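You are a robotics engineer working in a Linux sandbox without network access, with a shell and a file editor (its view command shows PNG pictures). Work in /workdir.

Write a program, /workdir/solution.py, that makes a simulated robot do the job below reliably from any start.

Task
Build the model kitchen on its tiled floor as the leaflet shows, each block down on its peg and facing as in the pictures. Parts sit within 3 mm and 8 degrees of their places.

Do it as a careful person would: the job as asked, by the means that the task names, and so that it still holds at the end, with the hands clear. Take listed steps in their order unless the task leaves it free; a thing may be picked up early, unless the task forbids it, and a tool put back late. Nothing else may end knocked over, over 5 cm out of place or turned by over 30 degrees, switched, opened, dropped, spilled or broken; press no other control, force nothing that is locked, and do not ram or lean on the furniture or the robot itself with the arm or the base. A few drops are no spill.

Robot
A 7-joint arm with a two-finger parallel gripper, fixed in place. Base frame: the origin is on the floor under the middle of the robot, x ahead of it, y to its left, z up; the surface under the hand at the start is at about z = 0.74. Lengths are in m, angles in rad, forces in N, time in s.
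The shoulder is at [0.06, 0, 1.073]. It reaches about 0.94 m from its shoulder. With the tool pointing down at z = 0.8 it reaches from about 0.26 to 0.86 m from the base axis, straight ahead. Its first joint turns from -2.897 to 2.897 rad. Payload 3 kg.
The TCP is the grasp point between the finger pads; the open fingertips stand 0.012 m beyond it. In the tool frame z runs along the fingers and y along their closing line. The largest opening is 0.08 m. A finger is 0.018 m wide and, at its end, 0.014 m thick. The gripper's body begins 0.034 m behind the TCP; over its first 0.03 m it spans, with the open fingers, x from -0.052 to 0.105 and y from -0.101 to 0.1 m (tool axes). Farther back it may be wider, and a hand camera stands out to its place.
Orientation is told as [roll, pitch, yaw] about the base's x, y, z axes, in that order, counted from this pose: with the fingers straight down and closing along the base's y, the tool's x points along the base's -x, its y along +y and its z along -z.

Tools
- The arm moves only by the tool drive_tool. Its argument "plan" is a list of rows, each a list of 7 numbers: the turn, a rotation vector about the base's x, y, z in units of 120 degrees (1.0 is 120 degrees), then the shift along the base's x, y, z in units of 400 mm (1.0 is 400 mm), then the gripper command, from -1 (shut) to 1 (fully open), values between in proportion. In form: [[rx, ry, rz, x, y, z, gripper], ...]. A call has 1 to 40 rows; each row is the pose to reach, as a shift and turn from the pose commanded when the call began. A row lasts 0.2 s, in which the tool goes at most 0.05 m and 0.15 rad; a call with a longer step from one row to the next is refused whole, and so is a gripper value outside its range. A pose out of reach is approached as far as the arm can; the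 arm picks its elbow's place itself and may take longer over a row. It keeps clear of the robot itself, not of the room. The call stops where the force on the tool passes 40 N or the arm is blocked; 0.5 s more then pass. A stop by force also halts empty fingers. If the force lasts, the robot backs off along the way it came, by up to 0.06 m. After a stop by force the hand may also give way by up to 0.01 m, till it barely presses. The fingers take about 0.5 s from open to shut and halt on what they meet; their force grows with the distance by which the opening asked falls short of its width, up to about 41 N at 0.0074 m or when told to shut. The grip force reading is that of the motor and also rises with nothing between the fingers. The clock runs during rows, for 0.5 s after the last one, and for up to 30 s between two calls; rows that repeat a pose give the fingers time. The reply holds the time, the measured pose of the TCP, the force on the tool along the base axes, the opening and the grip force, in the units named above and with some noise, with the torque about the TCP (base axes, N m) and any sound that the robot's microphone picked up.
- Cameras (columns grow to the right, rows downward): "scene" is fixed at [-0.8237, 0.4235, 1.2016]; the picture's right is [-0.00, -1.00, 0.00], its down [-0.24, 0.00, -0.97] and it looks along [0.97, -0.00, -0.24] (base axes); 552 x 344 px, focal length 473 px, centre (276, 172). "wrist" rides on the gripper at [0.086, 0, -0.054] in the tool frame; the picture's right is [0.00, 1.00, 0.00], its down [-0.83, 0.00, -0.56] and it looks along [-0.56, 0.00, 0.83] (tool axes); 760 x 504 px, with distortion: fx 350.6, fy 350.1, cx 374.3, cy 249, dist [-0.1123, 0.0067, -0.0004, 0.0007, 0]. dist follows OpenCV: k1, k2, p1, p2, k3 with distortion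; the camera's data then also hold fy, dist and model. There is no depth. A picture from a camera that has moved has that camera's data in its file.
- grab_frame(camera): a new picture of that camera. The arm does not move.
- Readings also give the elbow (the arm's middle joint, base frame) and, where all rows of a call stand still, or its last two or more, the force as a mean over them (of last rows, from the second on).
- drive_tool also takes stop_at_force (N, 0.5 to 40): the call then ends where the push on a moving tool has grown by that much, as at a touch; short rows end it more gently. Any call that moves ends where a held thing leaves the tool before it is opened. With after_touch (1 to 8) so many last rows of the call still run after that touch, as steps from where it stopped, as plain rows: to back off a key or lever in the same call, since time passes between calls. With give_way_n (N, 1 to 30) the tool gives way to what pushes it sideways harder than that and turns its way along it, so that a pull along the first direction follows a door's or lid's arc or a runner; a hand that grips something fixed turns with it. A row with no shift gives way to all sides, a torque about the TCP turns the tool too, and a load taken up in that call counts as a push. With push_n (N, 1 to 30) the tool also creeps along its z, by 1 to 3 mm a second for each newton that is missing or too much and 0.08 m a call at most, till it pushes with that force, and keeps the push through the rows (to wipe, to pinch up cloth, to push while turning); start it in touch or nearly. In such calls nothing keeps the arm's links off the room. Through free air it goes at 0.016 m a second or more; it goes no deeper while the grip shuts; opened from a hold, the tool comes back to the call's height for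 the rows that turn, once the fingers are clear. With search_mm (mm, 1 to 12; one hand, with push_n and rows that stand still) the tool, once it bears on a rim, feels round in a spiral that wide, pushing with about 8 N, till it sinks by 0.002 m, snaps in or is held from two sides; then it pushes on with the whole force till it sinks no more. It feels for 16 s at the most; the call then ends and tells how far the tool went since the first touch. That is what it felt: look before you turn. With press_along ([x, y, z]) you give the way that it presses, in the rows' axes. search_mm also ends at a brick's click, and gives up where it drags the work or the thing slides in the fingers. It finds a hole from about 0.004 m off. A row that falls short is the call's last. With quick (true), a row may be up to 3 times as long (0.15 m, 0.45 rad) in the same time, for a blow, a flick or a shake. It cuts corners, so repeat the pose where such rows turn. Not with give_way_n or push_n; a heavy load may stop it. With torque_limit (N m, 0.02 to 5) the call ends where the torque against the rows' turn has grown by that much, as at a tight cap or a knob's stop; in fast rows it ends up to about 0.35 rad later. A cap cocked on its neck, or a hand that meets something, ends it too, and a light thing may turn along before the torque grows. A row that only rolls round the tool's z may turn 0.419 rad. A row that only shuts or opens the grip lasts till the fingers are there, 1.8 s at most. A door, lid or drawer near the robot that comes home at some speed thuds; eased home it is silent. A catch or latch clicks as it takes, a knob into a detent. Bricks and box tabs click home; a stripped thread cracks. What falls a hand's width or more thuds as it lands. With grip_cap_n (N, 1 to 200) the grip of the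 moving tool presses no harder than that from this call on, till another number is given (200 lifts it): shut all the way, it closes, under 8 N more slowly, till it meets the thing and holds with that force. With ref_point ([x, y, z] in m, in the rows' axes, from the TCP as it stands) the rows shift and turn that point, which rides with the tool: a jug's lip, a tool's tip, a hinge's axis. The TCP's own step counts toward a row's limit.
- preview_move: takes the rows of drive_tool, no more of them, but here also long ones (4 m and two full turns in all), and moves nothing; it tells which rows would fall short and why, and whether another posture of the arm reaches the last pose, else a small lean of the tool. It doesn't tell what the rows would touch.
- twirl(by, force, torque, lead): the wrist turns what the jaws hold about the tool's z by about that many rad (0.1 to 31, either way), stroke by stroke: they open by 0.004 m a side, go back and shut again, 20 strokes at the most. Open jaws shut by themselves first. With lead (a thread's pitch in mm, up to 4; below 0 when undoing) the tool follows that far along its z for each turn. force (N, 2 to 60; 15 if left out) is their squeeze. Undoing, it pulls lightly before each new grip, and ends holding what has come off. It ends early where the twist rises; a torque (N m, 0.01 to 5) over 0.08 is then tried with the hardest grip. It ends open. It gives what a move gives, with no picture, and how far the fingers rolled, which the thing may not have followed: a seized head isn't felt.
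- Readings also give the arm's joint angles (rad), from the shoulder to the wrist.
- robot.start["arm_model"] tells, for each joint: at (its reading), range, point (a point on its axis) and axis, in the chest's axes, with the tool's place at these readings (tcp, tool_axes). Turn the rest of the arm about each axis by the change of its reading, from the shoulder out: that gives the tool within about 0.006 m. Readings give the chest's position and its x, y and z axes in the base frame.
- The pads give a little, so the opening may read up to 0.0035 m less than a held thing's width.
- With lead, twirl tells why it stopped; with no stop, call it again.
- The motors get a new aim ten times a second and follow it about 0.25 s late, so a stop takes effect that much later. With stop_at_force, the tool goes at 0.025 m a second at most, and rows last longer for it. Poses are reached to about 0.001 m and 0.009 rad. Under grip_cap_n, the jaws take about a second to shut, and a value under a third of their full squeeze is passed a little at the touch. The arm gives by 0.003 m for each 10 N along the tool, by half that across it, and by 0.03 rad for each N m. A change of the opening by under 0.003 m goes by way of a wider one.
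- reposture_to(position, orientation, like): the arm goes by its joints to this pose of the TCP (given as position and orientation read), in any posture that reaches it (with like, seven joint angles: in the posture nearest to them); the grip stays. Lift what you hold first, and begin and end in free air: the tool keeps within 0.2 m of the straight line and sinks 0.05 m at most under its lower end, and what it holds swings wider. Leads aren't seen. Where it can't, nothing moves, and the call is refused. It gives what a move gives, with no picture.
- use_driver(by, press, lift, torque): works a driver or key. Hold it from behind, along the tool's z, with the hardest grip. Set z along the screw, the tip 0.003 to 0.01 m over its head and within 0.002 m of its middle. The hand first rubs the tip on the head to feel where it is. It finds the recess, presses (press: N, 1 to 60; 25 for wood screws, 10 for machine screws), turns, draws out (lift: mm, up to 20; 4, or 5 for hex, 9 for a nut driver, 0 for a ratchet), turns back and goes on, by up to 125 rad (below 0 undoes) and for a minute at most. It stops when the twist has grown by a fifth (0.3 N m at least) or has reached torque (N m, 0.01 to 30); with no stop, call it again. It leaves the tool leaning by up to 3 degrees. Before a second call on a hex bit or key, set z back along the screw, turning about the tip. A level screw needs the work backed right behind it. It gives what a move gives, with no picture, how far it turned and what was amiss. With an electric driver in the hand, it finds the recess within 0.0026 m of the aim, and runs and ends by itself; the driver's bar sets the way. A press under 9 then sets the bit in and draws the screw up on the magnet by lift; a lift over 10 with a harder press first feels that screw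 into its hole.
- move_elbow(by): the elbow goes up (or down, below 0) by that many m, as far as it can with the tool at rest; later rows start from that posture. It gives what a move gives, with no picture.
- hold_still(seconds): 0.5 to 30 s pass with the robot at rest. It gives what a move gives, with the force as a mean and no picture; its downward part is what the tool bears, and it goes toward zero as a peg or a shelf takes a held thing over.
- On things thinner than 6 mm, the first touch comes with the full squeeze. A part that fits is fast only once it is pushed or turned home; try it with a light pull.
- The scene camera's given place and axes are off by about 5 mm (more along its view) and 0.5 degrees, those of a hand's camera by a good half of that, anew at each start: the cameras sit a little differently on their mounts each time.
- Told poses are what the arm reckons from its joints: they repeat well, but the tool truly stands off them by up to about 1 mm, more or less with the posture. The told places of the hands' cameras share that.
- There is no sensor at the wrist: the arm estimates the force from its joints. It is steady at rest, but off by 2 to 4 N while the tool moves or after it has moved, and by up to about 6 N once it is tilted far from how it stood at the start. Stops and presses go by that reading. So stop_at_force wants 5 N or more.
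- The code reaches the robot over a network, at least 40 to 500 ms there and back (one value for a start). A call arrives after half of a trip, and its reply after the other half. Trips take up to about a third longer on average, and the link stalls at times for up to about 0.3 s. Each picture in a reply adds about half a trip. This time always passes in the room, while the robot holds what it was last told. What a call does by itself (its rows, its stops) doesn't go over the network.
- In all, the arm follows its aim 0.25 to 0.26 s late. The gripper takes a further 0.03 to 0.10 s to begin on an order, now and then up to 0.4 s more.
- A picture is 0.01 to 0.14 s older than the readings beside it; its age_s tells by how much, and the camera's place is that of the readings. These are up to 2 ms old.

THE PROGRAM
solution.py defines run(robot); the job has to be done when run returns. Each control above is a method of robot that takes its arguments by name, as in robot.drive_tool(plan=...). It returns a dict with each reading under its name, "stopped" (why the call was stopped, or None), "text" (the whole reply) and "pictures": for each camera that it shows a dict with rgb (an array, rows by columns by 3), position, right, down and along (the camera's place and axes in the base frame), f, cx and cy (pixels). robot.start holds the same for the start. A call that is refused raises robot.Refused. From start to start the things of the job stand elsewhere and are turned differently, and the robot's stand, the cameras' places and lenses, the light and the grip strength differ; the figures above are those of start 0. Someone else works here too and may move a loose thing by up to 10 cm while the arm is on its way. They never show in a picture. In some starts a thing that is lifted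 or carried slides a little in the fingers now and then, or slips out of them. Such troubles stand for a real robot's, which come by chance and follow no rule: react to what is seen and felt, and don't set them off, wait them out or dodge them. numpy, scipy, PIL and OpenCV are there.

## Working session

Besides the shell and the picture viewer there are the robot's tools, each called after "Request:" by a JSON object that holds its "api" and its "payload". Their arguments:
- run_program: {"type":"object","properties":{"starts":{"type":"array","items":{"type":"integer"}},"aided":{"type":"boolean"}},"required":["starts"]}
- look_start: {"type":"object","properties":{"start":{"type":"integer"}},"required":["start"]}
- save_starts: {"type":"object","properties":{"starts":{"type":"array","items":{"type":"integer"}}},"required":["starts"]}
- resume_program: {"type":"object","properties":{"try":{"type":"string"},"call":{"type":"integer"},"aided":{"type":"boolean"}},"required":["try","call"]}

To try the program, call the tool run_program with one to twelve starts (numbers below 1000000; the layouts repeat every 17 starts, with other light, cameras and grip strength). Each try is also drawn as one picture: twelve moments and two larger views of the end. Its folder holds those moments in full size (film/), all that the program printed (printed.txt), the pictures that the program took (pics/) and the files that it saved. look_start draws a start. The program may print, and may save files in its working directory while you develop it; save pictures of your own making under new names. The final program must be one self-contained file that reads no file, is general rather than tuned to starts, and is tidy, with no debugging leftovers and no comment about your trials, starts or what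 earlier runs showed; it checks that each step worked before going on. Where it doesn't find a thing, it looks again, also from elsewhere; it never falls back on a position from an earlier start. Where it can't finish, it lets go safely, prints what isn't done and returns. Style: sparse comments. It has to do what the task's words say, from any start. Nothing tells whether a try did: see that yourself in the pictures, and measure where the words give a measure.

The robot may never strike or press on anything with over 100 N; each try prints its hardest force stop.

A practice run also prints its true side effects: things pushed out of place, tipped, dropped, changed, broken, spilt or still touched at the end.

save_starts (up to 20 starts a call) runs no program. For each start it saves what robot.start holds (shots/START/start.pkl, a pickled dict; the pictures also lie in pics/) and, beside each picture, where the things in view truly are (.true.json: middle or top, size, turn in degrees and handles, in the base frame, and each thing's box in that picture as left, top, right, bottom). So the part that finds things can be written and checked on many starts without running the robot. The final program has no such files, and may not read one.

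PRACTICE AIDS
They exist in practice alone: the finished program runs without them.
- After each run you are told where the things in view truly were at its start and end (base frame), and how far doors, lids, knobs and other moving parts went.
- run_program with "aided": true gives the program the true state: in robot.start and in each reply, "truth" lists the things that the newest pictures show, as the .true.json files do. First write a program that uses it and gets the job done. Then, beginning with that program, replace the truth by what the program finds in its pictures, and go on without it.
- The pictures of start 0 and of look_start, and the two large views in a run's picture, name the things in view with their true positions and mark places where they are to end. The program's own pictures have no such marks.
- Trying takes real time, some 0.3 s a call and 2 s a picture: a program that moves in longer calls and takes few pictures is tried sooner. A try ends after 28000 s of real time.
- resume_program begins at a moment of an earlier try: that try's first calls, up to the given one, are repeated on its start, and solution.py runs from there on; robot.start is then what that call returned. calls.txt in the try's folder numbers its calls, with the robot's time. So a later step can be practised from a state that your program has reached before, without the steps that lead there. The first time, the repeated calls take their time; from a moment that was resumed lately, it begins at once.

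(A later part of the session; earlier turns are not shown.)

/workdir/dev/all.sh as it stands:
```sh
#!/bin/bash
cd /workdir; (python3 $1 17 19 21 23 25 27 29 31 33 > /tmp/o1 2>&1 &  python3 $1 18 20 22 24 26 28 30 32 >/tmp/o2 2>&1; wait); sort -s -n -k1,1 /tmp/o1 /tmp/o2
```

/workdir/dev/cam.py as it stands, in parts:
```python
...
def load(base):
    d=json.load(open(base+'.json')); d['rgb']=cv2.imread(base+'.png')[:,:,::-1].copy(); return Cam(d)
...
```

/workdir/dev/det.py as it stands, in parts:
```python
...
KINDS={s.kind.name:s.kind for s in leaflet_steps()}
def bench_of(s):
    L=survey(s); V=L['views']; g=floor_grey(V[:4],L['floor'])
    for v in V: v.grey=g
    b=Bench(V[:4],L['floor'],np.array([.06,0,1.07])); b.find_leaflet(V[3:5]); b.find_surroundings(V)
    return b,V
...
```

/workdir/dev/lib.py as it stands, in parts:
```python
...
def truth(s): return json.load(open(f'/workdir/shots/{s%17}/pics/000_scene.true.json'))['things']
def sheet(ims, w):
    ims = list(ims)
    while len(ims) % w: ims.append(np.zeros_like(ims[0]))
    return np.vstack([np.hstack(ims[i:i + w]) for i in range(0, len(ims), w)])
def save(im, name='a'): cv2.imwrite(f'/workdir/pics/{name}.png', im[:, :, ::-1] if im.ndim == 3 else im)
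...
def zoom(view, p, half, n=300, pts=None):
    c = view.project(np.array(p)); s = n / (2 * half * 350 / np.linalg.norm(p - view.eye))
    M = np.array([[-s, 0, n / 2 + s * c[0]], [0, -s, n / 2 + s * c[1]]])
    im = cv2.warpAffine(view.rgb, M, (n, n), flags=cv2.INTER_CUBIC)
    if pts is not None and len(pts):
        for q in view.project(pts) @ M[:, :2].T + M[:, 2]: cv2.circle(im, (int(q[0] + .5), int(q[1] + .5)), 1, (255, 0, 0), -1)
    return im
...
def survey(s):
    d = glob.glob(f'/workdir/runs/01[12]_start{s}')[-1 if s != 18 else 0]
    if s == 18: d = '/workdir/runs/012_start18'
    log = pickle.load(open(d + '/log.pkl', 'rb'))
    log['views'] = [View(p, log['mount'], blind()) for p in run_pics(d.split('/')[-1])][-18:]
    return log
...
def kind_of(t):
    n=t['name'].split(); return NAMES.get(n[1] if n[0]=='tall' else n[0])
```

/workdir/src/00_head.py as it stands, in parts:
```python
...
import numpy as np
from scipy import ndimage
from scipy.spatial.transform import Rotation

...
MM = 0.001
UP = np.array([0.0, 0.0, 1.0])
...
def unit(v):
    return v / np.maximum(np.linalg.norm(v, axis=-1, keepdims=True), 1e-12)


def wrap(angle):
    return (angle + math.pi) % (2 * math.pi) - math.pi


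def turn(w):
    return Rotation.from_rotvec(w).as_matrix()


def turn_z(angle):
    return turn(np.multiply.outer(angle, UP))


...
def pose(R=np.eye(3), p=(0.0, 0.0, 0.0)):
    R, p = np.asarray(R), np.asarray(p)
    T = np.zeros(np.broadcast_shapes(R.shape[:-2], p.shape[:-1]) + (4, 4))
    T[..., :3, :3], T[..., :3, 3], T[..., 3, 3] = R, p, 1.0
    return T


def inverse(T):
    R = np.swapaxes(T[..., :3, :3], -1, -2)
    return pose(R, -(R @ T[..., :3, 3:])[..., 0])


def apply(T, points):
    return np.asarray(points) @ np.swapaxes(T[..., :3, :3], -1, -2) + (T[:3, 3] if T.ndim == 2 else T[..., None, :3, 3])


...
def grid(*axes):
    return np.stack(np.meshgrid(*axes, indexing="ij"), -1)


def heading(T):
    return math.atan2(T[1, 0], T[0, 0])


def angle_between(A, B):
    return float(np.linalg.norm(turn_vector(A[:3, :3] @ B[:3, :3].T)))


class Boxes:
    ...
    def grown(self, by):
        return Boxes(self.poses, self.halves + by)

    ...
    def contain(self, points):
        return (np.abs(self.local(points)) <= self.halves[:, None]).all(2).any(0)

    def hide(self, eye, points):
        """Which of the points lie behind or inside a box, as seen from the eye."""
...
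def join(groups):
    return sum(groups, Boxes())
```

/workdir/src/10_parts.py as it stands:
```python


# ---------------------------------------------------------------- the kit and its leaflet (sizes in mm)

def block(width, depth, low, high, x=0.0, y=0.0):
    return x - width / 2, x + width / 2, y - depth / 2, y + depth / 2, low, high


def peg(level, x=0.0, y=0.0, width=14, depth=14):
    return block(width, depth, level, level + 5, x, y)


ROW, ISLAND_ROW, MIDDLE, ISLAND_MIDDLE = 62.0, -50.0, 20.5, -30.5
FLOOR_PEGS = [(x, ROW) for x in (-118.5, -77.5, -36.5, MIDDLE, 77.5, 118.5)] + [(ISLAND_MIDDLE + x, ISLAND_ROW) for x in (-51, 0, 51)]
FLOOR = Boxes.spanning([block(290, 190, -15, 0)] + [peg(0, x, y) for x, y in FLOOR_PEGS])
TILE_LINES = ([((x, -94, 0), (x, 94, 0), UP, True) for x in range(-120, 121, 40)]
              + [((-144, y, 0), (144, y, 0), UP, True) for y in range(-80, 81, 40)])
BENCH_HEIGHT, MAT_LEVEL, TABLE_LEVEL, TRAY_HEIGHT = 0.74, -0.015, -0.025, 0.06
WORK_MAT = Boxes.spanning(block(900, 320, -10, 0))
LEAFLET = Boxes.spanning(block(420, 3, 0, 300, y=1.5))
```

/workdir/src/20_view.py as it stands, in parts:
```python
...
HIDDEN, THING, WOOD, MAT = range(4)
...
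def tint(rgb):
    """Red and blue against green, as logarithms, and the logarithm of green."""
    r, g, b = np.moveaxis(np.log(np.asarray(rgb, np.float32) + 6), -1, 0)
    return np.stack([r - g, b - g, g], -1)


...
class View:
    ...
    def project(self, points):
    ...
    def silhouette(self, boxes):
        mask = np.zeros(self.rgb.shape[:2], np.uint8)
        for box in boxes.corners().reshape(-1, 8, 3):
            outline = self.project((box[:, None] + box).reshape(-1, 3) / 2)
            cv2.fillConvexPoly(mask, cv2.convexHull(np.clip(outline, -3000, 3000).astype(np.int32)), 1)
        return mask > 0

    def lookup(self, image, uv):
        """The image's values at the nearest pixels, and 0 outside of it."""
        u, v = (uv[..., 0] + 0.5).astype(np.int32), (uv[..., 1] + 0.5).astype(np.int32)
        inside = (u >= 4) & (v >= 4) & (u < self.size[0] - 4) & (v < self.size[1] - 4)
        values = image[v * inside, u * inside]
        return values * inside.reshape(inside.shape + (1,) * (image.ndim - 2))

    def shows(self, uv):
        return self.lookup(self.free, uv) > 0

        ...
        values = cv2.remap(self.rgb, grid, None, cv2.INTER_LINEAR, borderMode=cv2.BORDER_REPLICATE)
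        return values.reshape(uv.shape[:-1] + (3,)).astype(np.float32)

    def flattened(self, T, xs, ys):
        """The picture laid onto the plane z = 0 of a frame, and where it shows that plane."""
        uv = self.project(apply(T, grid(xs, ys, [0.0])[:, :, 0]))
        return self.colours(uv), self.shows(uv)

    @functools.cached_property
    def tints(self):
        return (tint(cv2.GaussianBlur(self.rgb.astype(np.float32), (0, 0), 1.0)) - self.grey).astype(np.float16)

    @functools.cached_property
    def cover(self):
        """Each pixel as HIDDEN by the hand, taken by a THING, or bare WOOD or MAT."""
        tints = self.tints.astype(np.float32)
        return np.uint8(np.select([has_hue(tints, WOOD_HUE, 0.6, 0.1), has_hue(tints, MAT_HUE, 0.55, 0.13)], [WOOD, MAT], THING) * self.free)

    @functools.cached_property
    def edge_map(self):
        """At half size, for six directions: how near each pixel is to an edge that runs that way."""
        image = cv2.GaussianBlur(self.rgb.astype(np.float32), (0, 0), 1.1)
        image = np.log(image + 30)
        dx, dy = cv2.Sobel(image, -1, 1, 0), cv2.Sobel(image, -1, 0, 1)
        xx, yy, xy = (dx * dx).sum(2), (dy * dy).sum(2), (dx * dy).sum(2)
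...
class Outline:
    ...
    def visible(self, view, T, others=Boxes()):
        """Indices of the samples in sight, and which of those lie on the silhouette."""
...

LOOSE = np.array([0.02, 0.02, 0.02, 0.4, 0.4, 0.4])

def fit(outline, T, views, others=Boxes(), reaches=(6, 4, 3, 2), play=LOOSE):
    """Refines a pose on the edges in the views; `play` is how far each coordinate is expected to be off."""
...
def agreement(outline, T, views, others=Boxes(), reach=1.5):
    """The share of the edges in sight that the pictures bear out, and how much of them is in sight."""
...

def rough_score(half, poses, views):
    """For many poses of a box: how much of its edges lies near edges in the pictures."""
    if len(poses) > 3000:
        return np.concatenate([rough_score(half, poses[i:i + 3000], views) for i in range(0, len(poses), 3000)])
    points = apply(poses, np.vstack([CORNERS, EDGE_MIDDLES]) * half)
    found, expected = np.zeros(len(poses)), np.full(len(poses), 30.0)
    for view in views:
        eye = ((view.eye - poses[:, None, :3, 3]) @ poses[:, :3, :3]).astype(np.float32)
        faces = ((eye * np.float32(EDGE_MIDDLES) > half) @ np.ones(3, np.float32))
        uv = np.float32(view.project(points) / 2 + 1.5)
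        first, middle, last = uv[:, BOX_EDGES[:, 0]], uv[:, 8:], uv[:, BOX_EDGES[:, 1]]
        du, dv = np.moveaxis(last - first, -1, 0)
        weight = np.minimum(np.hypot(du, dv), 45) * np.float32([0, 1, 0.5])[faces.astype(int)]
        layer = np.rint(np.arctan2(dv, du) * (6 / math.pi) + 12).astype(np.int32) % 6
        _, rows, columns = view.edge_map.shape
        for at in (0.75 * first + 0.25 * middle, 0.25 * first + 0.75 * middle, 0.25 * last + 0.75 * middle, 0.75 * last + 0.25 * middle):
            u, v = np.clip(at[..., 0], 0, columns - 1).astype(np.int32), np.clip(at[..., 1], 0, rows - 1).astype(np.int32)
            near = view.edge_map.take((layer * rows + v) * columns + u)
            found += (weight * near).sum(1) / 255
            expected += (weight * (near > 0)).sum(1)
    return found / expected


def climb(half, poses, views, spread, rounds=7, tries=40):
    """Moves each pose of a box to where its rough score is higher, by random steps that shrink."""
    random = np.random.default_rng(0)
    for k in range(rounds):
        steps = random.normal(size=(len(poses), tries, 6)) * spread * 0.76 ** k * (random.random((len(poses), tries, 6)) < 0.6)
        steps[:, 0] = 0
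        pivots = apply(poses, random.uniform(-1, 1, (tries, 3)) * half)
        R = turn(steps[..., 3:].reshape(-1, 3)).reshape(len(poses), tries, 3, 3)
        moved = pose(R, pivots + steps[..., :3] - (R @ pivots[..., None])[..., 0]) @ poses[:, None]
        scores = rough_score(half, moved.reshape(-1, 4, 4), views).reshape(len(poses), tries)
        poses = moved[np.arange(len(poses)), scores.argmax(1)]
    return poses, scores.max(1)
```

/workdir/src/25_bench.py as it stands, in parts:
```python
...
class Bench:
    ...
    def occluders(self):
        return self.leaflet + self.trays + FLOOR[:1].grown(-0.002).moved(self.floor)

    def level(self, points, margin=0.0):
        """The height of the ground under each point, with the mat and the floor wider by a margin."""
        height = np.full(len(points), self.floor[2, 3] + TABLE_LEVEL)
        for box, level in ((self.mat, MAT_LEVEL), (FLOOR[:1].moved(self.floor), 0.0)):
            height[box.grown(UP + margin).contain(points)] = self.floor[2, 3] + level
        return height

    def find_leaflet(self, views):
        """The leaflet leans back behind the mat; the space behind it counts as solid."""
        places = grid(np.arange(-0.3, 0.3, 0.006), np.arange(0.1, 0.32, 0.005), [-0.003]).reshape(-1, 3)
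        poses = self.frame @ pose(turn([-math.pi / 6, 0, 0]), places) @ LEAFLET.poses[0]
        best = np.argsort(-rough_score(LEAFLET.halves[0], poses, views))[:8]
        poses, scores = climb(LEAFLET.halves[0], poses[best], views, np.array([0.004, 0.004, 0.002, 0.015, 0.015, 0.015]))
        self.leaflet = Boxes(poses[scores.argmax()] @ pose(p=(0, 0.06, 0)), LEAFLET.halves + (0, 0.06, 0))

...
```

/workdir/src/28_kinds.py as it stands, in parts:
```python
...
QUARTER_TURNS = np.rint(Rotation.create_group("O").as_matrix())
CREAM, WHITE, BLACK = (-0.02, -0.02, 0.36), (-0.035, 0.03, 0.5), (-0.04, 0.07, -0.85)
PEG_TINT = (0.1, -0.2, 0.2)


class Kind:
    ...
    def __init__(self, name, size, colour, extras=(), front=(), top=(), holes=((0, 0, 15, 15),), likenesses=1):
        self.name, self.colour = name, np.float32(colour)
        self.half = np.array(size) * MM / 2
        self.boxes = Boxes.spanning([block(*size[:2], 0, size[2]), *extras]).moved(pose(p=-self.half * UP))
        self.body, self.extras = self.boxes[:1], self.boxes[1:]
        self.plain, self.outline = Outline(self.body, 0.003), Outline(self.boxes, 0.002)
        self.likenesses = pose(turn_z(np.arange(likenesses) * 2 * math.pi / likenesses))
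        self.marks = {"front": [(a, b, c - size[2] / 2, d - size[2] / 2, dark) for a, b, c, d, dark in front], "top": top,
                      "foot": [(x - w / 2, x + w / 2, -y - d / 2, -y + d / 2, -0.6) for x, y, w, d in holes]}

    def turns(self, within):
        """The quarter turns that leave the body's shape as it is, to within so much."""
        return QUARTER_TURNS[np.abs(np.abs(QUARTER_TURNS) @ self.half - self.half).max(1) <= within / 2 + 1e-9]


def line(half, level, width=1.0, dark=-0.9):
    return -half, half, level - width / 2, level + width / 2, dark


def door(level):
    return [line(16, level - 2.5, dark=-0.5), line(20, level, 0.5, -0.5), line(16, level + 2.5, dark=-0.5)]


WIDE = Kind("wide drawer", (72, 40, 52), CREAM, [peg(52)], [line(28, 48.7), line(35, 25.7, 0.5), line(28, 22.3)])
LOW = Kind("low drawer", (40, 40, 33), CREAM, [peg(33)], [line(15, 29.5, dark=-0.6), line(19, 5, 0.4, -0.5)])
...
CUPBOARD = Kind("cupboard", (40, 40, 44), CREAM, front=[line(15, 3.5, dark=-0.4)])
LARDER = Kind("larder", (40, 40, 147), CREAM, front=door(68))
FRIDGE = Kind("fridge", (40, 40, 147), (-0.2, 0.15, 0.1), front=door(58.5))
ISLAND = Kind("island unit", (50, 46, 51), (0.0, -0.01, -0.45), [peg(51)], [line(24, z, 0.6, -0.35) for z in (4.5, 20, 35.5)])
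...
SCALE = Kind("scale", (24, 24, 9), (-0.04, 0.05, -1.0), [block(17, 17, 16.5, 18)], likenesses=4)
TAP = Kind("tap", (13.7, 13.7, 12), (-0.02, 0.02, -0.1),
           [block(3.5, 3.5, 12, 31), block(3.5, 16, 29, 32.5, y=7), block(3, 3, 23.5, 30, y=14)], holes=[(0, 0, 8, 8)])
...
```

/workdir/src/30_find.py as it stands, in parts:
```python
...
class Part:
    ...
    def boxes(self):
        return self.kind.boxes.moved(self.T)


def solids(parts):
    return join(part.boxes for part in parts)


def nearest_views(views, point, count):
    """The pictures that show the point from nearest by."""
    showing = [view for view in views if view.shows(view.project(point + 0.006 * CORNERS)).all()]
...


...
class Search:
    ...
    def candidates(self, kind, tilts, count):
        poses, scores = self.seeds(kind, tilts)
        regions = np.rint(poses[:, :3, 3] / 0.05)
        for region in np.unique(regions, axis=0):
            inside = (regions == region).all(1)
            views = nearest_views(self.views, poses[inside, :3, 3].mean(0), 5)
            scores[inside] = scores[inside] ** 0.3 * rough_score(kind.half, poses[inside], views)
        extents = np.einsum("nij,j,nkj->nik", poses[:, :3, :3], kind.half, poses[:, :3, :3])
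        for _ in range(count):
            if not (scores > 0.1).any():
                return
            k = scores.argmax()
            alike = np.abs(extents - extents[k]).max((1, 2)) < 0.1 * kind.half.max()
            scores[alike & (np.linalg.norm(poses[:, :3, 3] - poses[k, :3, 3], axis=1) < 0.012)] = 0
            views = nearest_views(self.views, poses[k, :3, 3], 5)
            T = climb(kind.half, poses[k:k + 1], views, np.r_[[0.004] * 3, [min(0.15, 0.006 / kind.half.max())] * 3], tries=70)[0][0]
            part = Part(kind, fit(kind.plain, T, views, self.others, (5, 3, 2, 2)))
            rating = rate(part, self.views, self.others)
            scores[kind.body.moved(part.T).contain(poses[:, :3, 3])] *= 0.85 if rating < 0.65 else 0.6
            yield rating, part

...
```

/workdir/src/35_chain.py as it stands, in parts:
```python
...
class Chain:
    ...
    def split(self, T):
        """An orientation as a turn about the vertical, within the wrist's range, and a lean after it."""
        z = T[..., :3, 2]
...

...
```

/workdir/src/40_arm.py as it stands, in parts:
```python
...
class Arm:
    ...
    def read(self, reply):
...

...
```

View /workdir/pics/a.png

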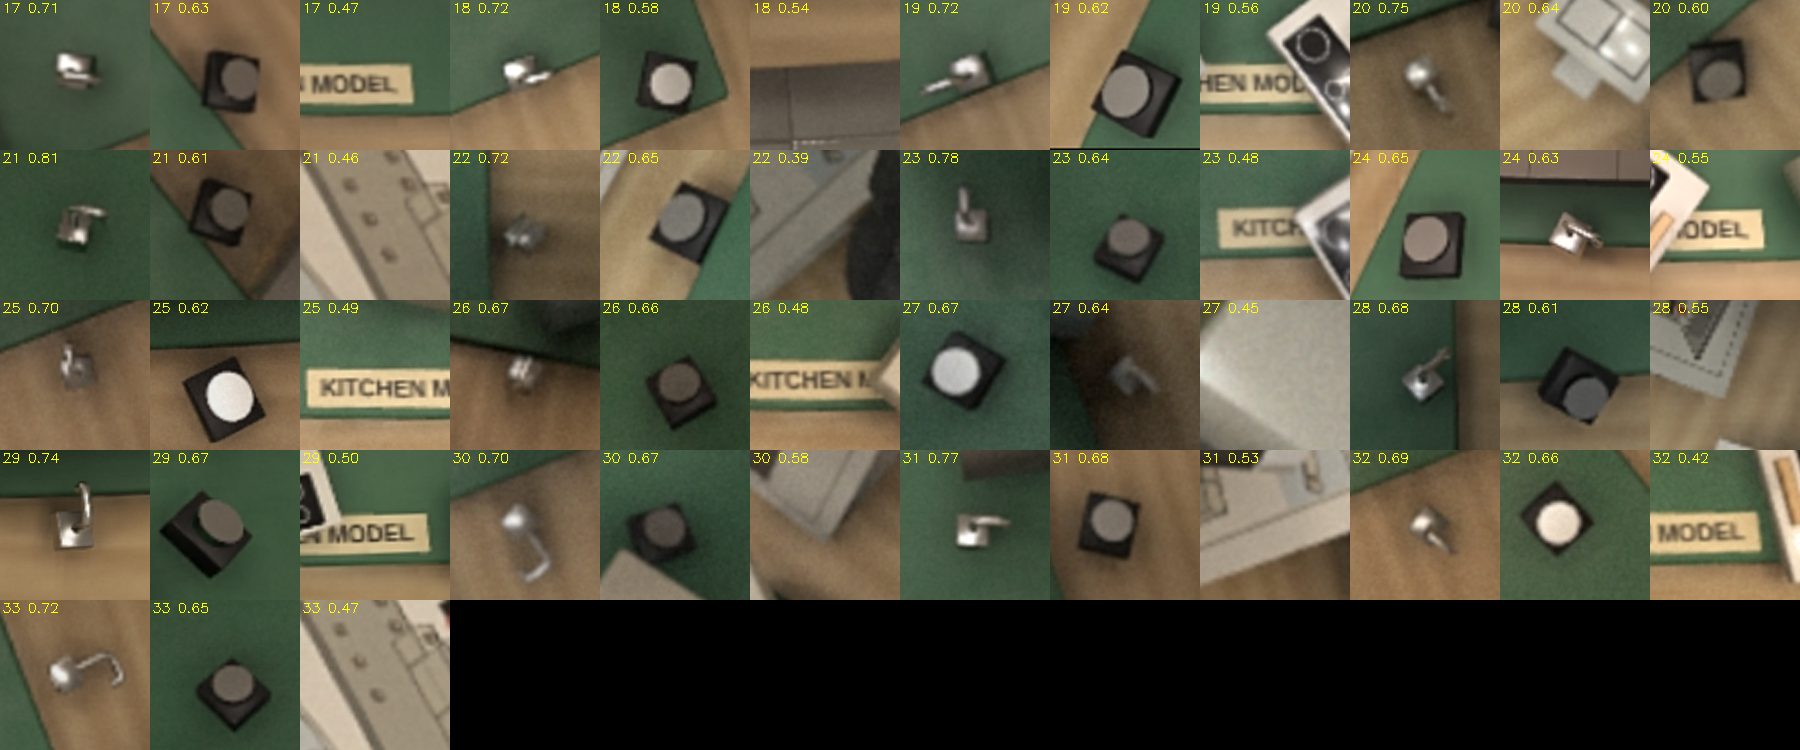

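```bash
cd /workdir
python3 - <<'E'
s=open('src/00_head.py').read()
s=s.replace("from scipy import ndimage\n","from scipy import ndimage, special\n")
open('src/00_head.py','w').write(s)
s=open('src/28_kinds.py').read()
s=s.replace('''        self.marks = {"front": [(a, b, c - size[2] / 2, d - size[2] / 2, dark) for a, b, c, d, dark in front], "top": top,
                      "foot": [(x - w / 2, x + w / 2, -y - d / 2, -y + d / 2, -0.6) for x, y, w, d in holes]}
''','''        front = [(a, b, c - size[2] / 2, d - size[2] / 2, dark) for a, b, c, d, dark in front]
        foot = [(x - w / 2, x + w / 2, -y - d / 2, -y + d / 2, -0.5) for x, y, w, d in holes]
        pegs = [(*span[:4], 0.25) for span in extras if span[5] - span[4] == PEG_HEIGHT]
        self.patterns = [Pattern(self.half, lean, marks, raised) for lean, marks, raised in
                         ((math.pi / 2, front, False), (0, top, False), (0, pegs, True), (math.pi, foot, False)) if marks]
''')
s=s.replace('''PEG_TINT = (0.1, -0.2, 0.2)

''','''

class Pattern:
    """Marks on one face of a block: printed ones that change its brightness, or pegs, which change its hue."""

    def __init__(self, half, lean, marks, raised):
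        R = turn([lean, 0, 0])
        self.half, self.raised = np.abs(R.T) @ half, raised
        self.frame, self.marks = pose(R, R[:, 2] * self.half[2]), np.array(marks) * (MM, MM, MM, MM, 1)

    def measure(self, T, view, others):
        """How strongly the marks show if the block lies thus (1: as printed), and the spread of that figure."""
        frame = T @ self.frame
        eye = apply(inverse(frame), view.eye)
        sight = unit(eye)
        if sight[2] < 0.22:
            return None
        pixel = np.linalg.norm(eye) / view.focal[0] / np.sqrt(1 - sight[:2] ** 2)
        inner = self.half[:2] - 0.6 * MM - 1.3 * pixel
        axes = [np.linspace(-r, r, max(3, int(2 * r / max(step, 0.5 * MM)))) for r, step in zip(inner, pixel)]
        points = apply(frame, grid(*axes, [0.0]).reshape(-1, 3))
        uv = view.project(points)
        seen = view.shows(uv) & ~others.hide(view.eye, points)
        if inner.min() < 2 * MM or seen.mean() < 0.3:
            return None
        shift = -self.raised * 0.7 * PEG_HEIGHT * MM * sight[:2] / sight[2]
        spans = [[special.ndtr((axis - mark[2 * k] - shift[k]) / blur) - special.ndtr((axis - mark[2 * k + 1] - shift[k]) / blur)
                  for k, (axis, blur) in enumerate(zip(axes, np.hypot(pixel, 0.4 * MM)))] for mark in self.marks]
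        model = sum(mark[4] * np.outer(*span) for mark, span in zip(self.marks, spans)).ravel()
        colours = view.colours(uv)
        actual = tint(colours) @ (1, -1, 0) if self.raised else np.log(colours.mean(1) + 6)
        actual = actual * (-1 if self.raised and np.median(tint(colours)[:, 1]) < -0.6 else 1)
        shading = np.polynomial.legendre.legvander2d(*(grid(*axes) / inner).reshape(-1, 2).T, (2, 2 if self.raised else 4))[seen]
        both = np.column_stack([model, actual])[seen]
        model, actual = (both - shading @ np.linalg.lstsq(shading, both, rcond=1e-4)[0]).T
        power = model @ model + 1e-9
        strength = model @ actual / power
        return strength, 3.0 * np.std(actual - np.clip(strength, 0, 1.5) * model) / math.sqrt(power)

''')
open('src/28_kinds.py','w').write(s)
s=open('src/10_parts.py').read()
s=s.replace("level + 5, x, y)","level + PEG_HEIGHT, x, y)").replace("def block(","PEG_HEIGHT = 5\n\n\ndef block(")
open('src/10_parts.py','w').write(s)
E
cat > dev/marks.py <<'E'
exec(open('dev/det.py').read().split("if __name__")[0])
rows=[]
for s in map(int,sys.argv[1:]):
    b,V=bench_of(s); F=[Part(KINDS[n],T) for n,T in pickle.load(open(f'/tmp/det{s}.pkl','rb'))]
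    for p in F:
        t=[t for t in truth(s) if kind_of(t)==p.kind.name and np.linalg.norm(np.array(t['centre'])-p.centre)<.012 and t['tilt']<25]
        if not t: continue
        R=turn_z(math.radians(t[0]['yaw']))
        Q=max(QUARTER_TURNS,key=lambda Q:np.trace(R.T@p.T[:3,:3]@Q))
        if np.abs(np.abs(Q)@p.kind.half-p.kind.half).max()>.0006: print(s,'wrong axes',p.kind.name); continue
        T=p.T@pose(Q); others=(b.occluders()+solids([q for q in F if q is not p])).grown(.002)
        for v in nearest_views(V,p.centre,7):
            T2=fit(p.kind.plain,T,[v],others,(3,2),play=np.array([.001,.001,.001,.01,.01,.01]))
            for Q in p.kind.turns(.0012):
                for i,pat in enumerate(p.kind.patterns):
                    m=pat.measure(T2@pose(Q),v,others)
                    same=np.allclose(Q@pat.frame[:3,2],pat.frame[:3,2])
                    if m and (np.allclose(Q,np.eye(3)) or not same): rows.append((p.kind.name,i,same,*m,s))
pickle.dump(rows,open(f'/tmp/marks{sys.argv[1]}.pkl','wb'))
E
cat > dev/marks2.py <<'E'
exec(open('dev/lib.py').read())
rows=pickle.load(open('/tmp/marks17.pkl','rb'))+pickle.load(open('/tmp/marks18.pkl','rb'))
for k in sorted({r[:2] for r in rows}):
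    o=f'{k[0]:15}{k[1]}'
    for same in (True,False):
        a=np.array([r[3:5] for r in rows if r[:2]==k and r[2]==same])
        if len(a):
            g=a[a[:,1]<max(.4,np.percentile(a[:,1],30))]
            o+=f' | {same} n={len(a)} a={np.round(np.percentile(g[:,0],[3,50,97]),2)} s={np.round(np.percentile(a[:,1],[20,50]),2)}'+('' if same else f' z={np.round(np.percentile(a[:,0]/a[:,1],[2,50,98]),1)}')
    print(o)
E
time dev/all.sh dev/marks.py; python3 dev/marks2.py
```

```text
coffee machine 0 | True n=43 a=[0.77 1.48 1.89] s=[0.06 0.08] | False n=194 a=[-0.07 -0.    0.04] s=[0.02 0.03] z=[-1.9 -0.1  1.8]
coffee machine 1 | True n=98 a=[0.71 1.25 1.6 ] s=[0.1  0.17]
coffee machine 2 | False n=392 a=[-1.87 -0.68  0.57] s=[0.19 0.27] z=[-14.   -2.1   2.3]
cupboard       0 | True n=74 a=[0.25 1.14 2.36] s=[0.46 0.61] | False n=428 a=[-0.47  0.1   0.77] s=[0.42 0.59] z=[-1.4  0.3  2. ]
cupboard       1 | False n=888 a=[-0.03 -0.01  0.03] s=[0.01 0.01] z=[-4.2 -0.9  1.6]
fridge         0 | True n=27 a=[0.84 1.13 1.47] s=[0.05 0.07] | False n=144 a=[-0.11  0.02  0.15] s=[0.04 0.06] z=[-3.   0.4  3.3]
fridge         1 | False n=232 a=[-0.05 -0.01  0.01] s=[0.01 0.01] z=[-7.7 -1.1  0.9]
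hob            0 | True n=110 a=[0.44 1.14 1.46] s=[0.08 0.11]
hob            1 | True n=110 a=[1.02 1.6  1.99] s=[0.06 0.1 ]
hob            2 | False n=220 a=[-1.35 -0.68 -0.06] s=[0.25 0.31] z=[-5.3 -2.2 -0.1]
hood           0 | True n=39 a=[0.44 0.92 1.28] s=[0.05 0.06] | False n=52 a=[-0.1  -0.02  0.07] s=[0.03 0.04] z=[-1.5 -0.6  1.5]
hood           1 | False n=192 a=[-0.07  0.21  0.74] s=[0.2  0.32] z=[-0.8  0.7  3.4]
island unit    0 | True n=77 a=[0.33 0.91 1.55] s=[0.23 0.32] | False n=236 a=[-0.23  0.02  0.35] s=[0.15 0.22] z=[-1.5  0.1  1.8]
island unit    1 | True n=210 a=[0.7  1.25 1.44] s=[0.05 0.08] | False n=244 a=[-0.11  0.01  0.14] s=[0.05 0.07] z=[-1.7  0.2  2.4]
island unit    2 | False n=664 a=[-0.81 -0.08  0.59] s=[0.07 0.1 ] z=[-12.3  -0.8   3. ]
larder         0 | True n=54 a=[1.02 1.73 2.05] s=[0.05 0.06] | False n=314 a=[-0.07  0.08  0.21] s=[0.04 0.05] z=[-1.3  1.5  4. ]
larder         1 | False n=520 a=[-0.04 -0.01  0.01] s=[0.01 0.01] z=[-4.9 -1.4  1.1]
low drawer     0 | True n=69 a=[-0.25  0.86  1.35] s=[0.34 0.49] | False n=428 a=[-0.32  0.07  0.55] s=[0.27 0.44] z=[-1.3  0.4  2.3]
low drawer     1 | True n=225 a=[1.1  1.41 1.71] s=[0.05 0.09]
low drawer     2 | False n=900 a=[0.38 0.83 1.54] s=[0.07 0.12] z=[ 2.6  6.8 15.6]
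oven           0 | True n=32 a=[0.62 1.2  1.88] s=[0.06 0.07] | False n=198 a=[-0.04  0.    0.04] s=[0.01 0.01] z=[-3.4  0.2  3.9]
oven           1 | True n=91 a=[0.96 1.3  1.52] s=[0.07 0.12]
oven           2 | False n=364 a=[-0.17  0.57  1.49] s=[0.1  0.16] z=[-4.9  3.5  5.5]
splashback     0 | True n=93 a=[0.51 1.2  1.54] s=[0.12 0.17]
splashback     1 | False n=186 a=[-0.39  0.25  1.29] s=[0.12 0.16] z=[-4.8  1.4  7.1]
wide drawer    0 | True n=37 a=[0.46 0.71 1.2 ] s=[0.07 0.09] | False n=64 a=[-0.1   0.02  0.15] s=[0.05 0.06] z=[-1.7  0.4  2. ]
wide drawer    1 | True n=106 a=[1.28 1.45 1.58] s=[0.03 0.06]
wide drawer    2 | False n=212 a=[0.5  0.88 1.78] s=[0.04 0.06] z=[ 8.7 14.8 25.9]
real	0m25.208s
user	0m45.355s
sys	0m0.866s
```

```bash
cd /workdir; python3 - <<'E'
s=open('src/20_view.py').read()
i=s.index('def climb(')
s=s[:i]+'''def climb(score, half, poses, spread, rounds=7, tries=40):
    """Moves each pose of a box to where its score is higher, by random steps that shrink."""
    random = np.random.default_rng(0)
    for k in range(rounds):
        steps = random.normal(size=(len(poses), tries, 6)) * np.repeat(spread, 3) * 0.76 ** k * (random.random((len(poses), tries, 6)) < 0.6)
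        steps[:, 0] = 0
        pivots = apply(poses, random.uniform(-1, 1, (tries, 3)) * half)
        R = turn(steps[..., 3:].reshape(-1, 3)).reshape(len(poses), tries, 3, 3)
        moved = pose(R, pivots + steps[..., :3] - (R @ pivots[..., None])[..., 0]) @ poses[:, None]
        scores = score(moved.reshape(-1, 4, 4)).reshape(len(poses), tries)
        poses = moved[np.arange(len(poses)), scores.argmax(1)]
    return poses, scores.max(1)
'''
s=s.replace('def rough_score(half, poses, views):','def rough_score(half, views, poses):').replace('rough_score(half, poses[i:i + 3000], views)','rough_score(half, views, poses[i:i + 3000])')
s=s.replace("LOOSE = np.array([0.02, 0.02, 0.02, 0.4, 0.4, 0.4])","LOOSE, TIGHT = np.repeat([0.02, 0.4], 3), np.repeat([0.001, 0.01], 3)")
open('src/20_view.py','w').write(s)
s=open('src/25_bench.py').read()
s=s.replace('''        best = np.argsort(-rough_score(LEAFLET.halves[0], poses, views))[:8]
        poses, scores = climb(LEAFLET.halves[0], poses[best], views, np.array([0.004, 0.004, 0.002, 0.015, 0.015, 0.015]))''','''        score = functools.partial(rough_score, LEAFLET.halves[0], views)
        poses, scores = climb(score, LEAFLET.halves[0], poses[np.argsort(-score(poses))[:8]], (0.004, 0.015))''')
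open('src/25_bench.py','w').write(s)
s=open('src/30_find.py').read()
s=s.replace("rough_score(kind.half, poses[inside], views)","rough_score(kind.half, views, poses[inside])")
s=s.replace("T = climb(kind.half, poses[k:k + 1], views, np.r_[[0.004] * 3, [min(0.15, 0.006 / kind.half.max())] * 3], tries=70)[0][0]",
 "spread = 0.004, min(0.15, 0.006 / kind.half.max())\n            T = climb(functools.partial(rough_score, kind.half, views), kind.half, poses[k:k + 1], spread, tries=70)[0][0]")
s+='''

def leftovers(bench, views, parts, low, high, size):
    """Spots, best first, where something of about this size stands that no known thing accounts for."""
    cell = 0.003
    points = apply(bench.frame, grid(*(np.arange(a, b, cell) for a, b in zip(low, high)), [0.0])[:, :, 0])
    points[..., 2] = bench.level(points.reshape(-1, 3)).reshape(points.shape[:2]) + 0.011
    known = (solids(parts) + bench.occluders()).grown(0.003)
    cover = np.array([view.lookup(view.cover * ~view.silhouette(known), view.project(points)) for view in views])
    taken = (cover == THING).sum(0) / ((cover != HIDDEN).sum(0) + 1.0)
    contrast = ndimage.uniform_filter(taken, round(size / cell)) - ndimage.uniform_filter(taken, round(4 * size / cell) + 1)
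    peaks = (contrast == ndimage.maximum_filter(contrast, 15)) & (contrast > 0.3)
    spots = points[peaks][np.argsort(-contrast[peaks])]
    return spots[bench.table.grown(UP).contain(spots) & ~known.grown(0.004).contain(spots)] if len(spots) else spots


def find_small(kind, spot, bench, views, others):
    """Fits a small block to the silhouettes round a spot. Returns how well it fits, and the block."""
    cell, views = 0.00125, nearest_views(views, spot, 7)
    origin = spot - (0.06, 0.06, 0.03)
    points = origin + grid(np.arange(96), np.arange(96), np.arange(56)) * cell
    cover = np.array([view.lookup(view.cover * ~view.silhouette(others), view.project(points)) for view in views] or [points[..., 0] * 0])
    volume = ndimage.gaussian_filter(((cover == THING).sum(0) / ((cover != HIDDEN).sum(0) + 0.3)) ** 1.5, 0.7)
    samples, weights = kind.probes

    def score(poses):
        at = np.clip(np.rint((apply(poses, samples) - origin) / cell).astype(int), 0, np.array(volume.shape) - 1)
        corners = apply(poses, kind.boxes.corners())
        gap = (corners[..., 2] - bench.level(corners.reshape(-1, 3), -0.002).reshape(len(poses), -1)).min(1)
        return volume[at[..., 0], at[..., 1], at[..., 2]] @ weights - 25 * np.abs(gap)

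    places = spot + grid(*[np.arange(-0.015, 0.016, 0.003)] * 2, [0.0]).reshape(-1, 3)
    seeds = []
    for R in (turn_z(np.arange(6) * math.pi / 12)[:, None] @ QUARTER_TURNS).reshape(-1, 3, 3):
        places[:, 2] = bench.level(places) - (kind.boxes.corners() @ R[2]).min()
        seeds.append(pose(R, places[score(pose(R, places)).argmax()]))
    seeds = np.array(seeds)
    poses, scores = climb(score, kind.half, seeds[np.argsort(-score(seeds))[:16]], (0.002, 0.15), rounds=9, tries=60)
    refined = [fit(kind.outline, T, views, others, (4, 3, 2, 2), np.repeat([0.002, 0.1], 3)) for T in poses[np.argsort(-scores)[:8]]]
    ratings = score(np.array(refined)) + [agreement(kind.outline, T, views, others)[0] for T in refined]
    return ratings.max(), Part(kind, refined[ratings.argmax()])


def orient(part, views, others):
    """Turns a block's frame the likeliest way round. Returns the other ways that are not yet ruled out."""
    kind, views = part.kind, nearest_views(views, part.centre, 8)
    fits, options = {}, []
    for Q in pose(kind.turns(0.004)):
        shape = tuple(np.abs(Q[:3, :3]) @ kind.half)
        if shape not in fits:
            T = fit(kind.plain, part.T @ Q, views[:6], others, (4, 3, 2, 2))
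            fits[shape] = np.array([T] + [fit(kind.plain, T, [view], others, (3, 2), TIGHT) for view in views]) @ Q.T
        T, *seen = fits[shape] @ Q
        odds = 2 * T[2, 2] + 70 * np.mean([agreement(kind.outline, S, [view], others)[0] for S, view in zip(seen[:6], views)])
        odds += sum(pattern.evidence(S, view, others.grown(0.002)) for pattern in kind.patterns for S, view in zip(seen, views))
        options.append((odds, T))
    best, part.T = max(options, key=lambda option: option[0])
    part.odds = sorted(best - odds for odds, T in options if min(angle_between(T, same) for same in part.T @ kind.likenesses) > 1)
    return [T for odds, T in options if odds > best - 9 and min(angle_between(T, same) for same in part.T @ kind.likenesses) > 1]
'''
open('src/30_find.py','w').write(s)
s=open('src/28_kinds.py').read()
s=s.replace("else np.log(colours.mean(1) + 6)","else np.log(colours @ (0.6, 0.3, 0.1) + 6)")
s=s.replace('''        return strength, 3.0 * np.std(actual - np.clip(strength, 0, 1.5) * model) / math.sqrt(power)
''','''        return strength, 2.7 * np.std(actual - np.clip(strength, 0, 1.5) * model) / math.sqrt(power)

    def evidence(self, T, view, others):
        """The log odds that the marks are there."""
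        strength, spread = self.measure(T, view, others) or (0.0, 100.0)
        there, absent = spread ** 2 + 0.3 ** 2, spread ** 2 + 0.08 ** 2
        strength = np.clip(strength, 0.0, 1.3 + spread)
        odds = 0.5 * ((strength - 0.04) ** 2 / absent - (strength - 1) ** 2 / there + math.log(absent / there))
        return self.trust * math.asinh(odds / self.trust)
''')
s=s.replace("def __init__(self, half, lean, marks, raised):","def __init__(self, half, lean, marks, raised, trust):").replace("self.half, self.raised = np.abs(R.T) @ half, raised","self.half, self.raised, self.trust = np.abs(R.T) @ half, raised, trust")
s=s.replace('''[Pattern(self.half, lean, marks, raised) for lean, marks, raised in
                         ((math.pi / 2, front, False), (0, top, False), (0, pegs, True), (math.pi, foot, False)) if marks]''','''[Pattern(self.half, *face) for face in ((math.pi / 2, front, False, 6), (0, top, False, 6),
                                                                (0, pegs, True, 6), (math.pi, foot, False, 1.5)) if face[1]]''')
s=s.replace("(*span[:4], 0.25)","(*span[:4], 0.3)")
s=s.replace('''    def turns(self''','''    @functools.cached_property
    def probes(self):
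        """Points inside the block and just outside of it, with weights that add up to 1 and to -1."""
        cells = grid(*[np.arange(-0.0385, 0.04, 0.0035)] * 3).reshape(-1, 3)
        groups = [cells[self.body.contain(cells) & ~self.body.grown(-0.004).contain(cells)], cells[self.extras.grown(0.0003).contain(cells)],
                  cells[self.boxes.grown(0.0062).contain(cells) & ~self.boxes.grown(0.0027).contain(cells)][::3]]
        return np.vstack(groups), np.concatenate([np.full(len(g), w / len(g)) for g, w in zip(groups, (0.6, 0.4, -1))])

    def turns(self''')
s=s.replace('''def door(level):
    return [line(16, level - 2.5, dark=-0.5), line(20, level, 0.5, -0.5), line(16, level + 2.5, dark=-0.5)]''','''def door(level, dark):
    return [line(16, level - 2.5, 1, dark), line(20, level, 0.5, dark), line(16, level + 2.5, 1, dark)]''').replace("door(68)","door(68, -0.8)").replace("door(58.5)","door(58.5, -0.55)")
s=s.replace("[line(28, 48.7), line(35, 25.7, 0.5), line(28, 22.3)]","[line(28, 48.7, 0.7), line(35, 25.7, 0.4), line(28, 22.3, 0.7)]")
open('src/28_kinds.py','w').write(s)
E
cat > dev/ori.py <<'E'
exec(open('dev/det.py').read().split("if __name__")[0])
for s in map(int,sys.argv[1:]):
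    t0=time.time()
    b,V=bench_of(s); F=[Part(KINDS[n],T) for n,T in pickle.load(open(f'/tmp/det{s}.pkl','rb'))]
    o=''
    for p in F:
        r=orient(p,V,b.occluders()+solids([q for q in F if q is not p]))
        t=[t for t in truth(s) if kind_of(t)==p.kind.name and np.linalg.norm(np.array(t['centre'])-p.centre)<.012]
        flag=''
        if t:
            tilt=math.degrees(math.acos(min(1,p.T[2,2])))
            if abs(tilt-t[0]['tilt'])>6: flag=f'TILT{tilt:.0f}/{t[0]["tilt"]}'
            elif tilt<45 and abs(wrap((heading(p.T)-math.radians(t[0]['yaw']))*len(p.kind.likenesses)))>.4: flag='YAW'
        if r or flag: o+=f' {p.kind.name[:3]}{p.odds[0]:.0f}{flag}'
    sp=leftovers(b,V,F,(-.7,-.21),(.75,.42),.012)
    res={}
    for k in (SCALE,TAP):
        c=[find_small(k,x,b,V,b.occluders()+solids(F)) for x in sp[:3]]
        o+=f' {k.name} '+','.join(f'{r:.2f}' for r,_ in c); F.append(max(c,key=lambda x:x[0])[1])
    print(s,f'{time.time()-t0:.0f}s',o,flush=True)
    pickle.dump([(p.kind.name,p.T) for p in F],open(f'/tmp/ori{s}.pkl','wb'))
E
timeout 570 dev/all.sh dev/ori.py; cat > /tmp/p.py <<'E'
exec(open('dev/det.py').read().split("if __name__")[0])
ims=[]
for s in range(17,34):
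    V=survey(s)['views']; F=[Part(KINDS[n],T) for n,T in pickle.load(open(f'/tmp/ori{s}.pkl','rb'))]
    for p,n in ((F[-2],1),(F[-1],3)):
        for v in nearest_views(V,p.centre,n): ims.append(zoom(v,p.centre,.035,160,None)); 
        for k,v in enumerate(nearest_views(V,p.centre,n)):
            c=v.project(p.centre); sc=160/(2*.035*350/np.linalg.norm(p.centre-v.eye))
            for q in (c-v.project(apply(p.T,p.kind.outline.points[p.kind.outline.visible(v,p.T)[0]])))*sc+80: cv2.circle(ims[k-n],(int(q[0]+.5),int(q[1]+.5)),0,(255,0,0),-1)
save(sheet(ims,12))
E
python3 /tmp/p.py
```

```text
Traceback (most recent call last):
  File "/workdir/dev/ori.py", line 18, in <module>
    c=[find_small(k,x,b,V,b.occluders()+solids(F)) for x in sp[:3]]
       ~~~~~~~~~~^^^^^^^^^^^^^^^^^^^^^^^^^^^^^^^^^
  File "/workdir/src/30_find.py", line 198, in find_small
    samples, weights = kind.probes
                       ^^^^^^^^^^^
  File "/workdir/src/28_kinds.py", line 79, in probes
    return np.vstack(groups), np.concatenate([np.full(len(g), w / len(g)) for g, w in zip(groups, (0.6, 0.4, -1))])
                                                              ~~^~~~~~~~
ZeroDivisionError: float division by zero
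Traceback (most recent call last):
  File "/workdir/dev/ori.py", line 18, in <module>
    c=[find_small(k,x,b,V,b.occluders()+solids(F)) for x in sp[:3]]
       ~~~~~~~~~~^^^^^^^^^^^^^^^^^^^^^^^^^^^^^^^^^
  File "/workdir/src/30_find.py", line 198, in find_small
    samples, weights = kind.probes
                       ^^^^^^^^^^^
  File "/workdir/src/28_kinds.py", line 79, in probes
    return np.vstack(groups), np.concatenate([np.full(len(g), w / len(g)) for g, w in zip(groups, (0.6, 0.4, -1))])
                                                              ~~^~~~~~~~
ZeroDivisionError: float division by zeroTraceback (most recent call last):
  File "/tmp/p.py", line 4, in <module>
    V=survey(s)['views']; F=[Part(KINDS[n],T) for n,T in pickle.load(open(f'/tmp/ori{s}.pkl','rb'))]
                                                                     ~~~~^^^^^^^^^^^^^^^^^^^^^^^^^
FileNotFoundError: [Errno 2] No such file or directory: '/tmp/ori17.pkl'
```

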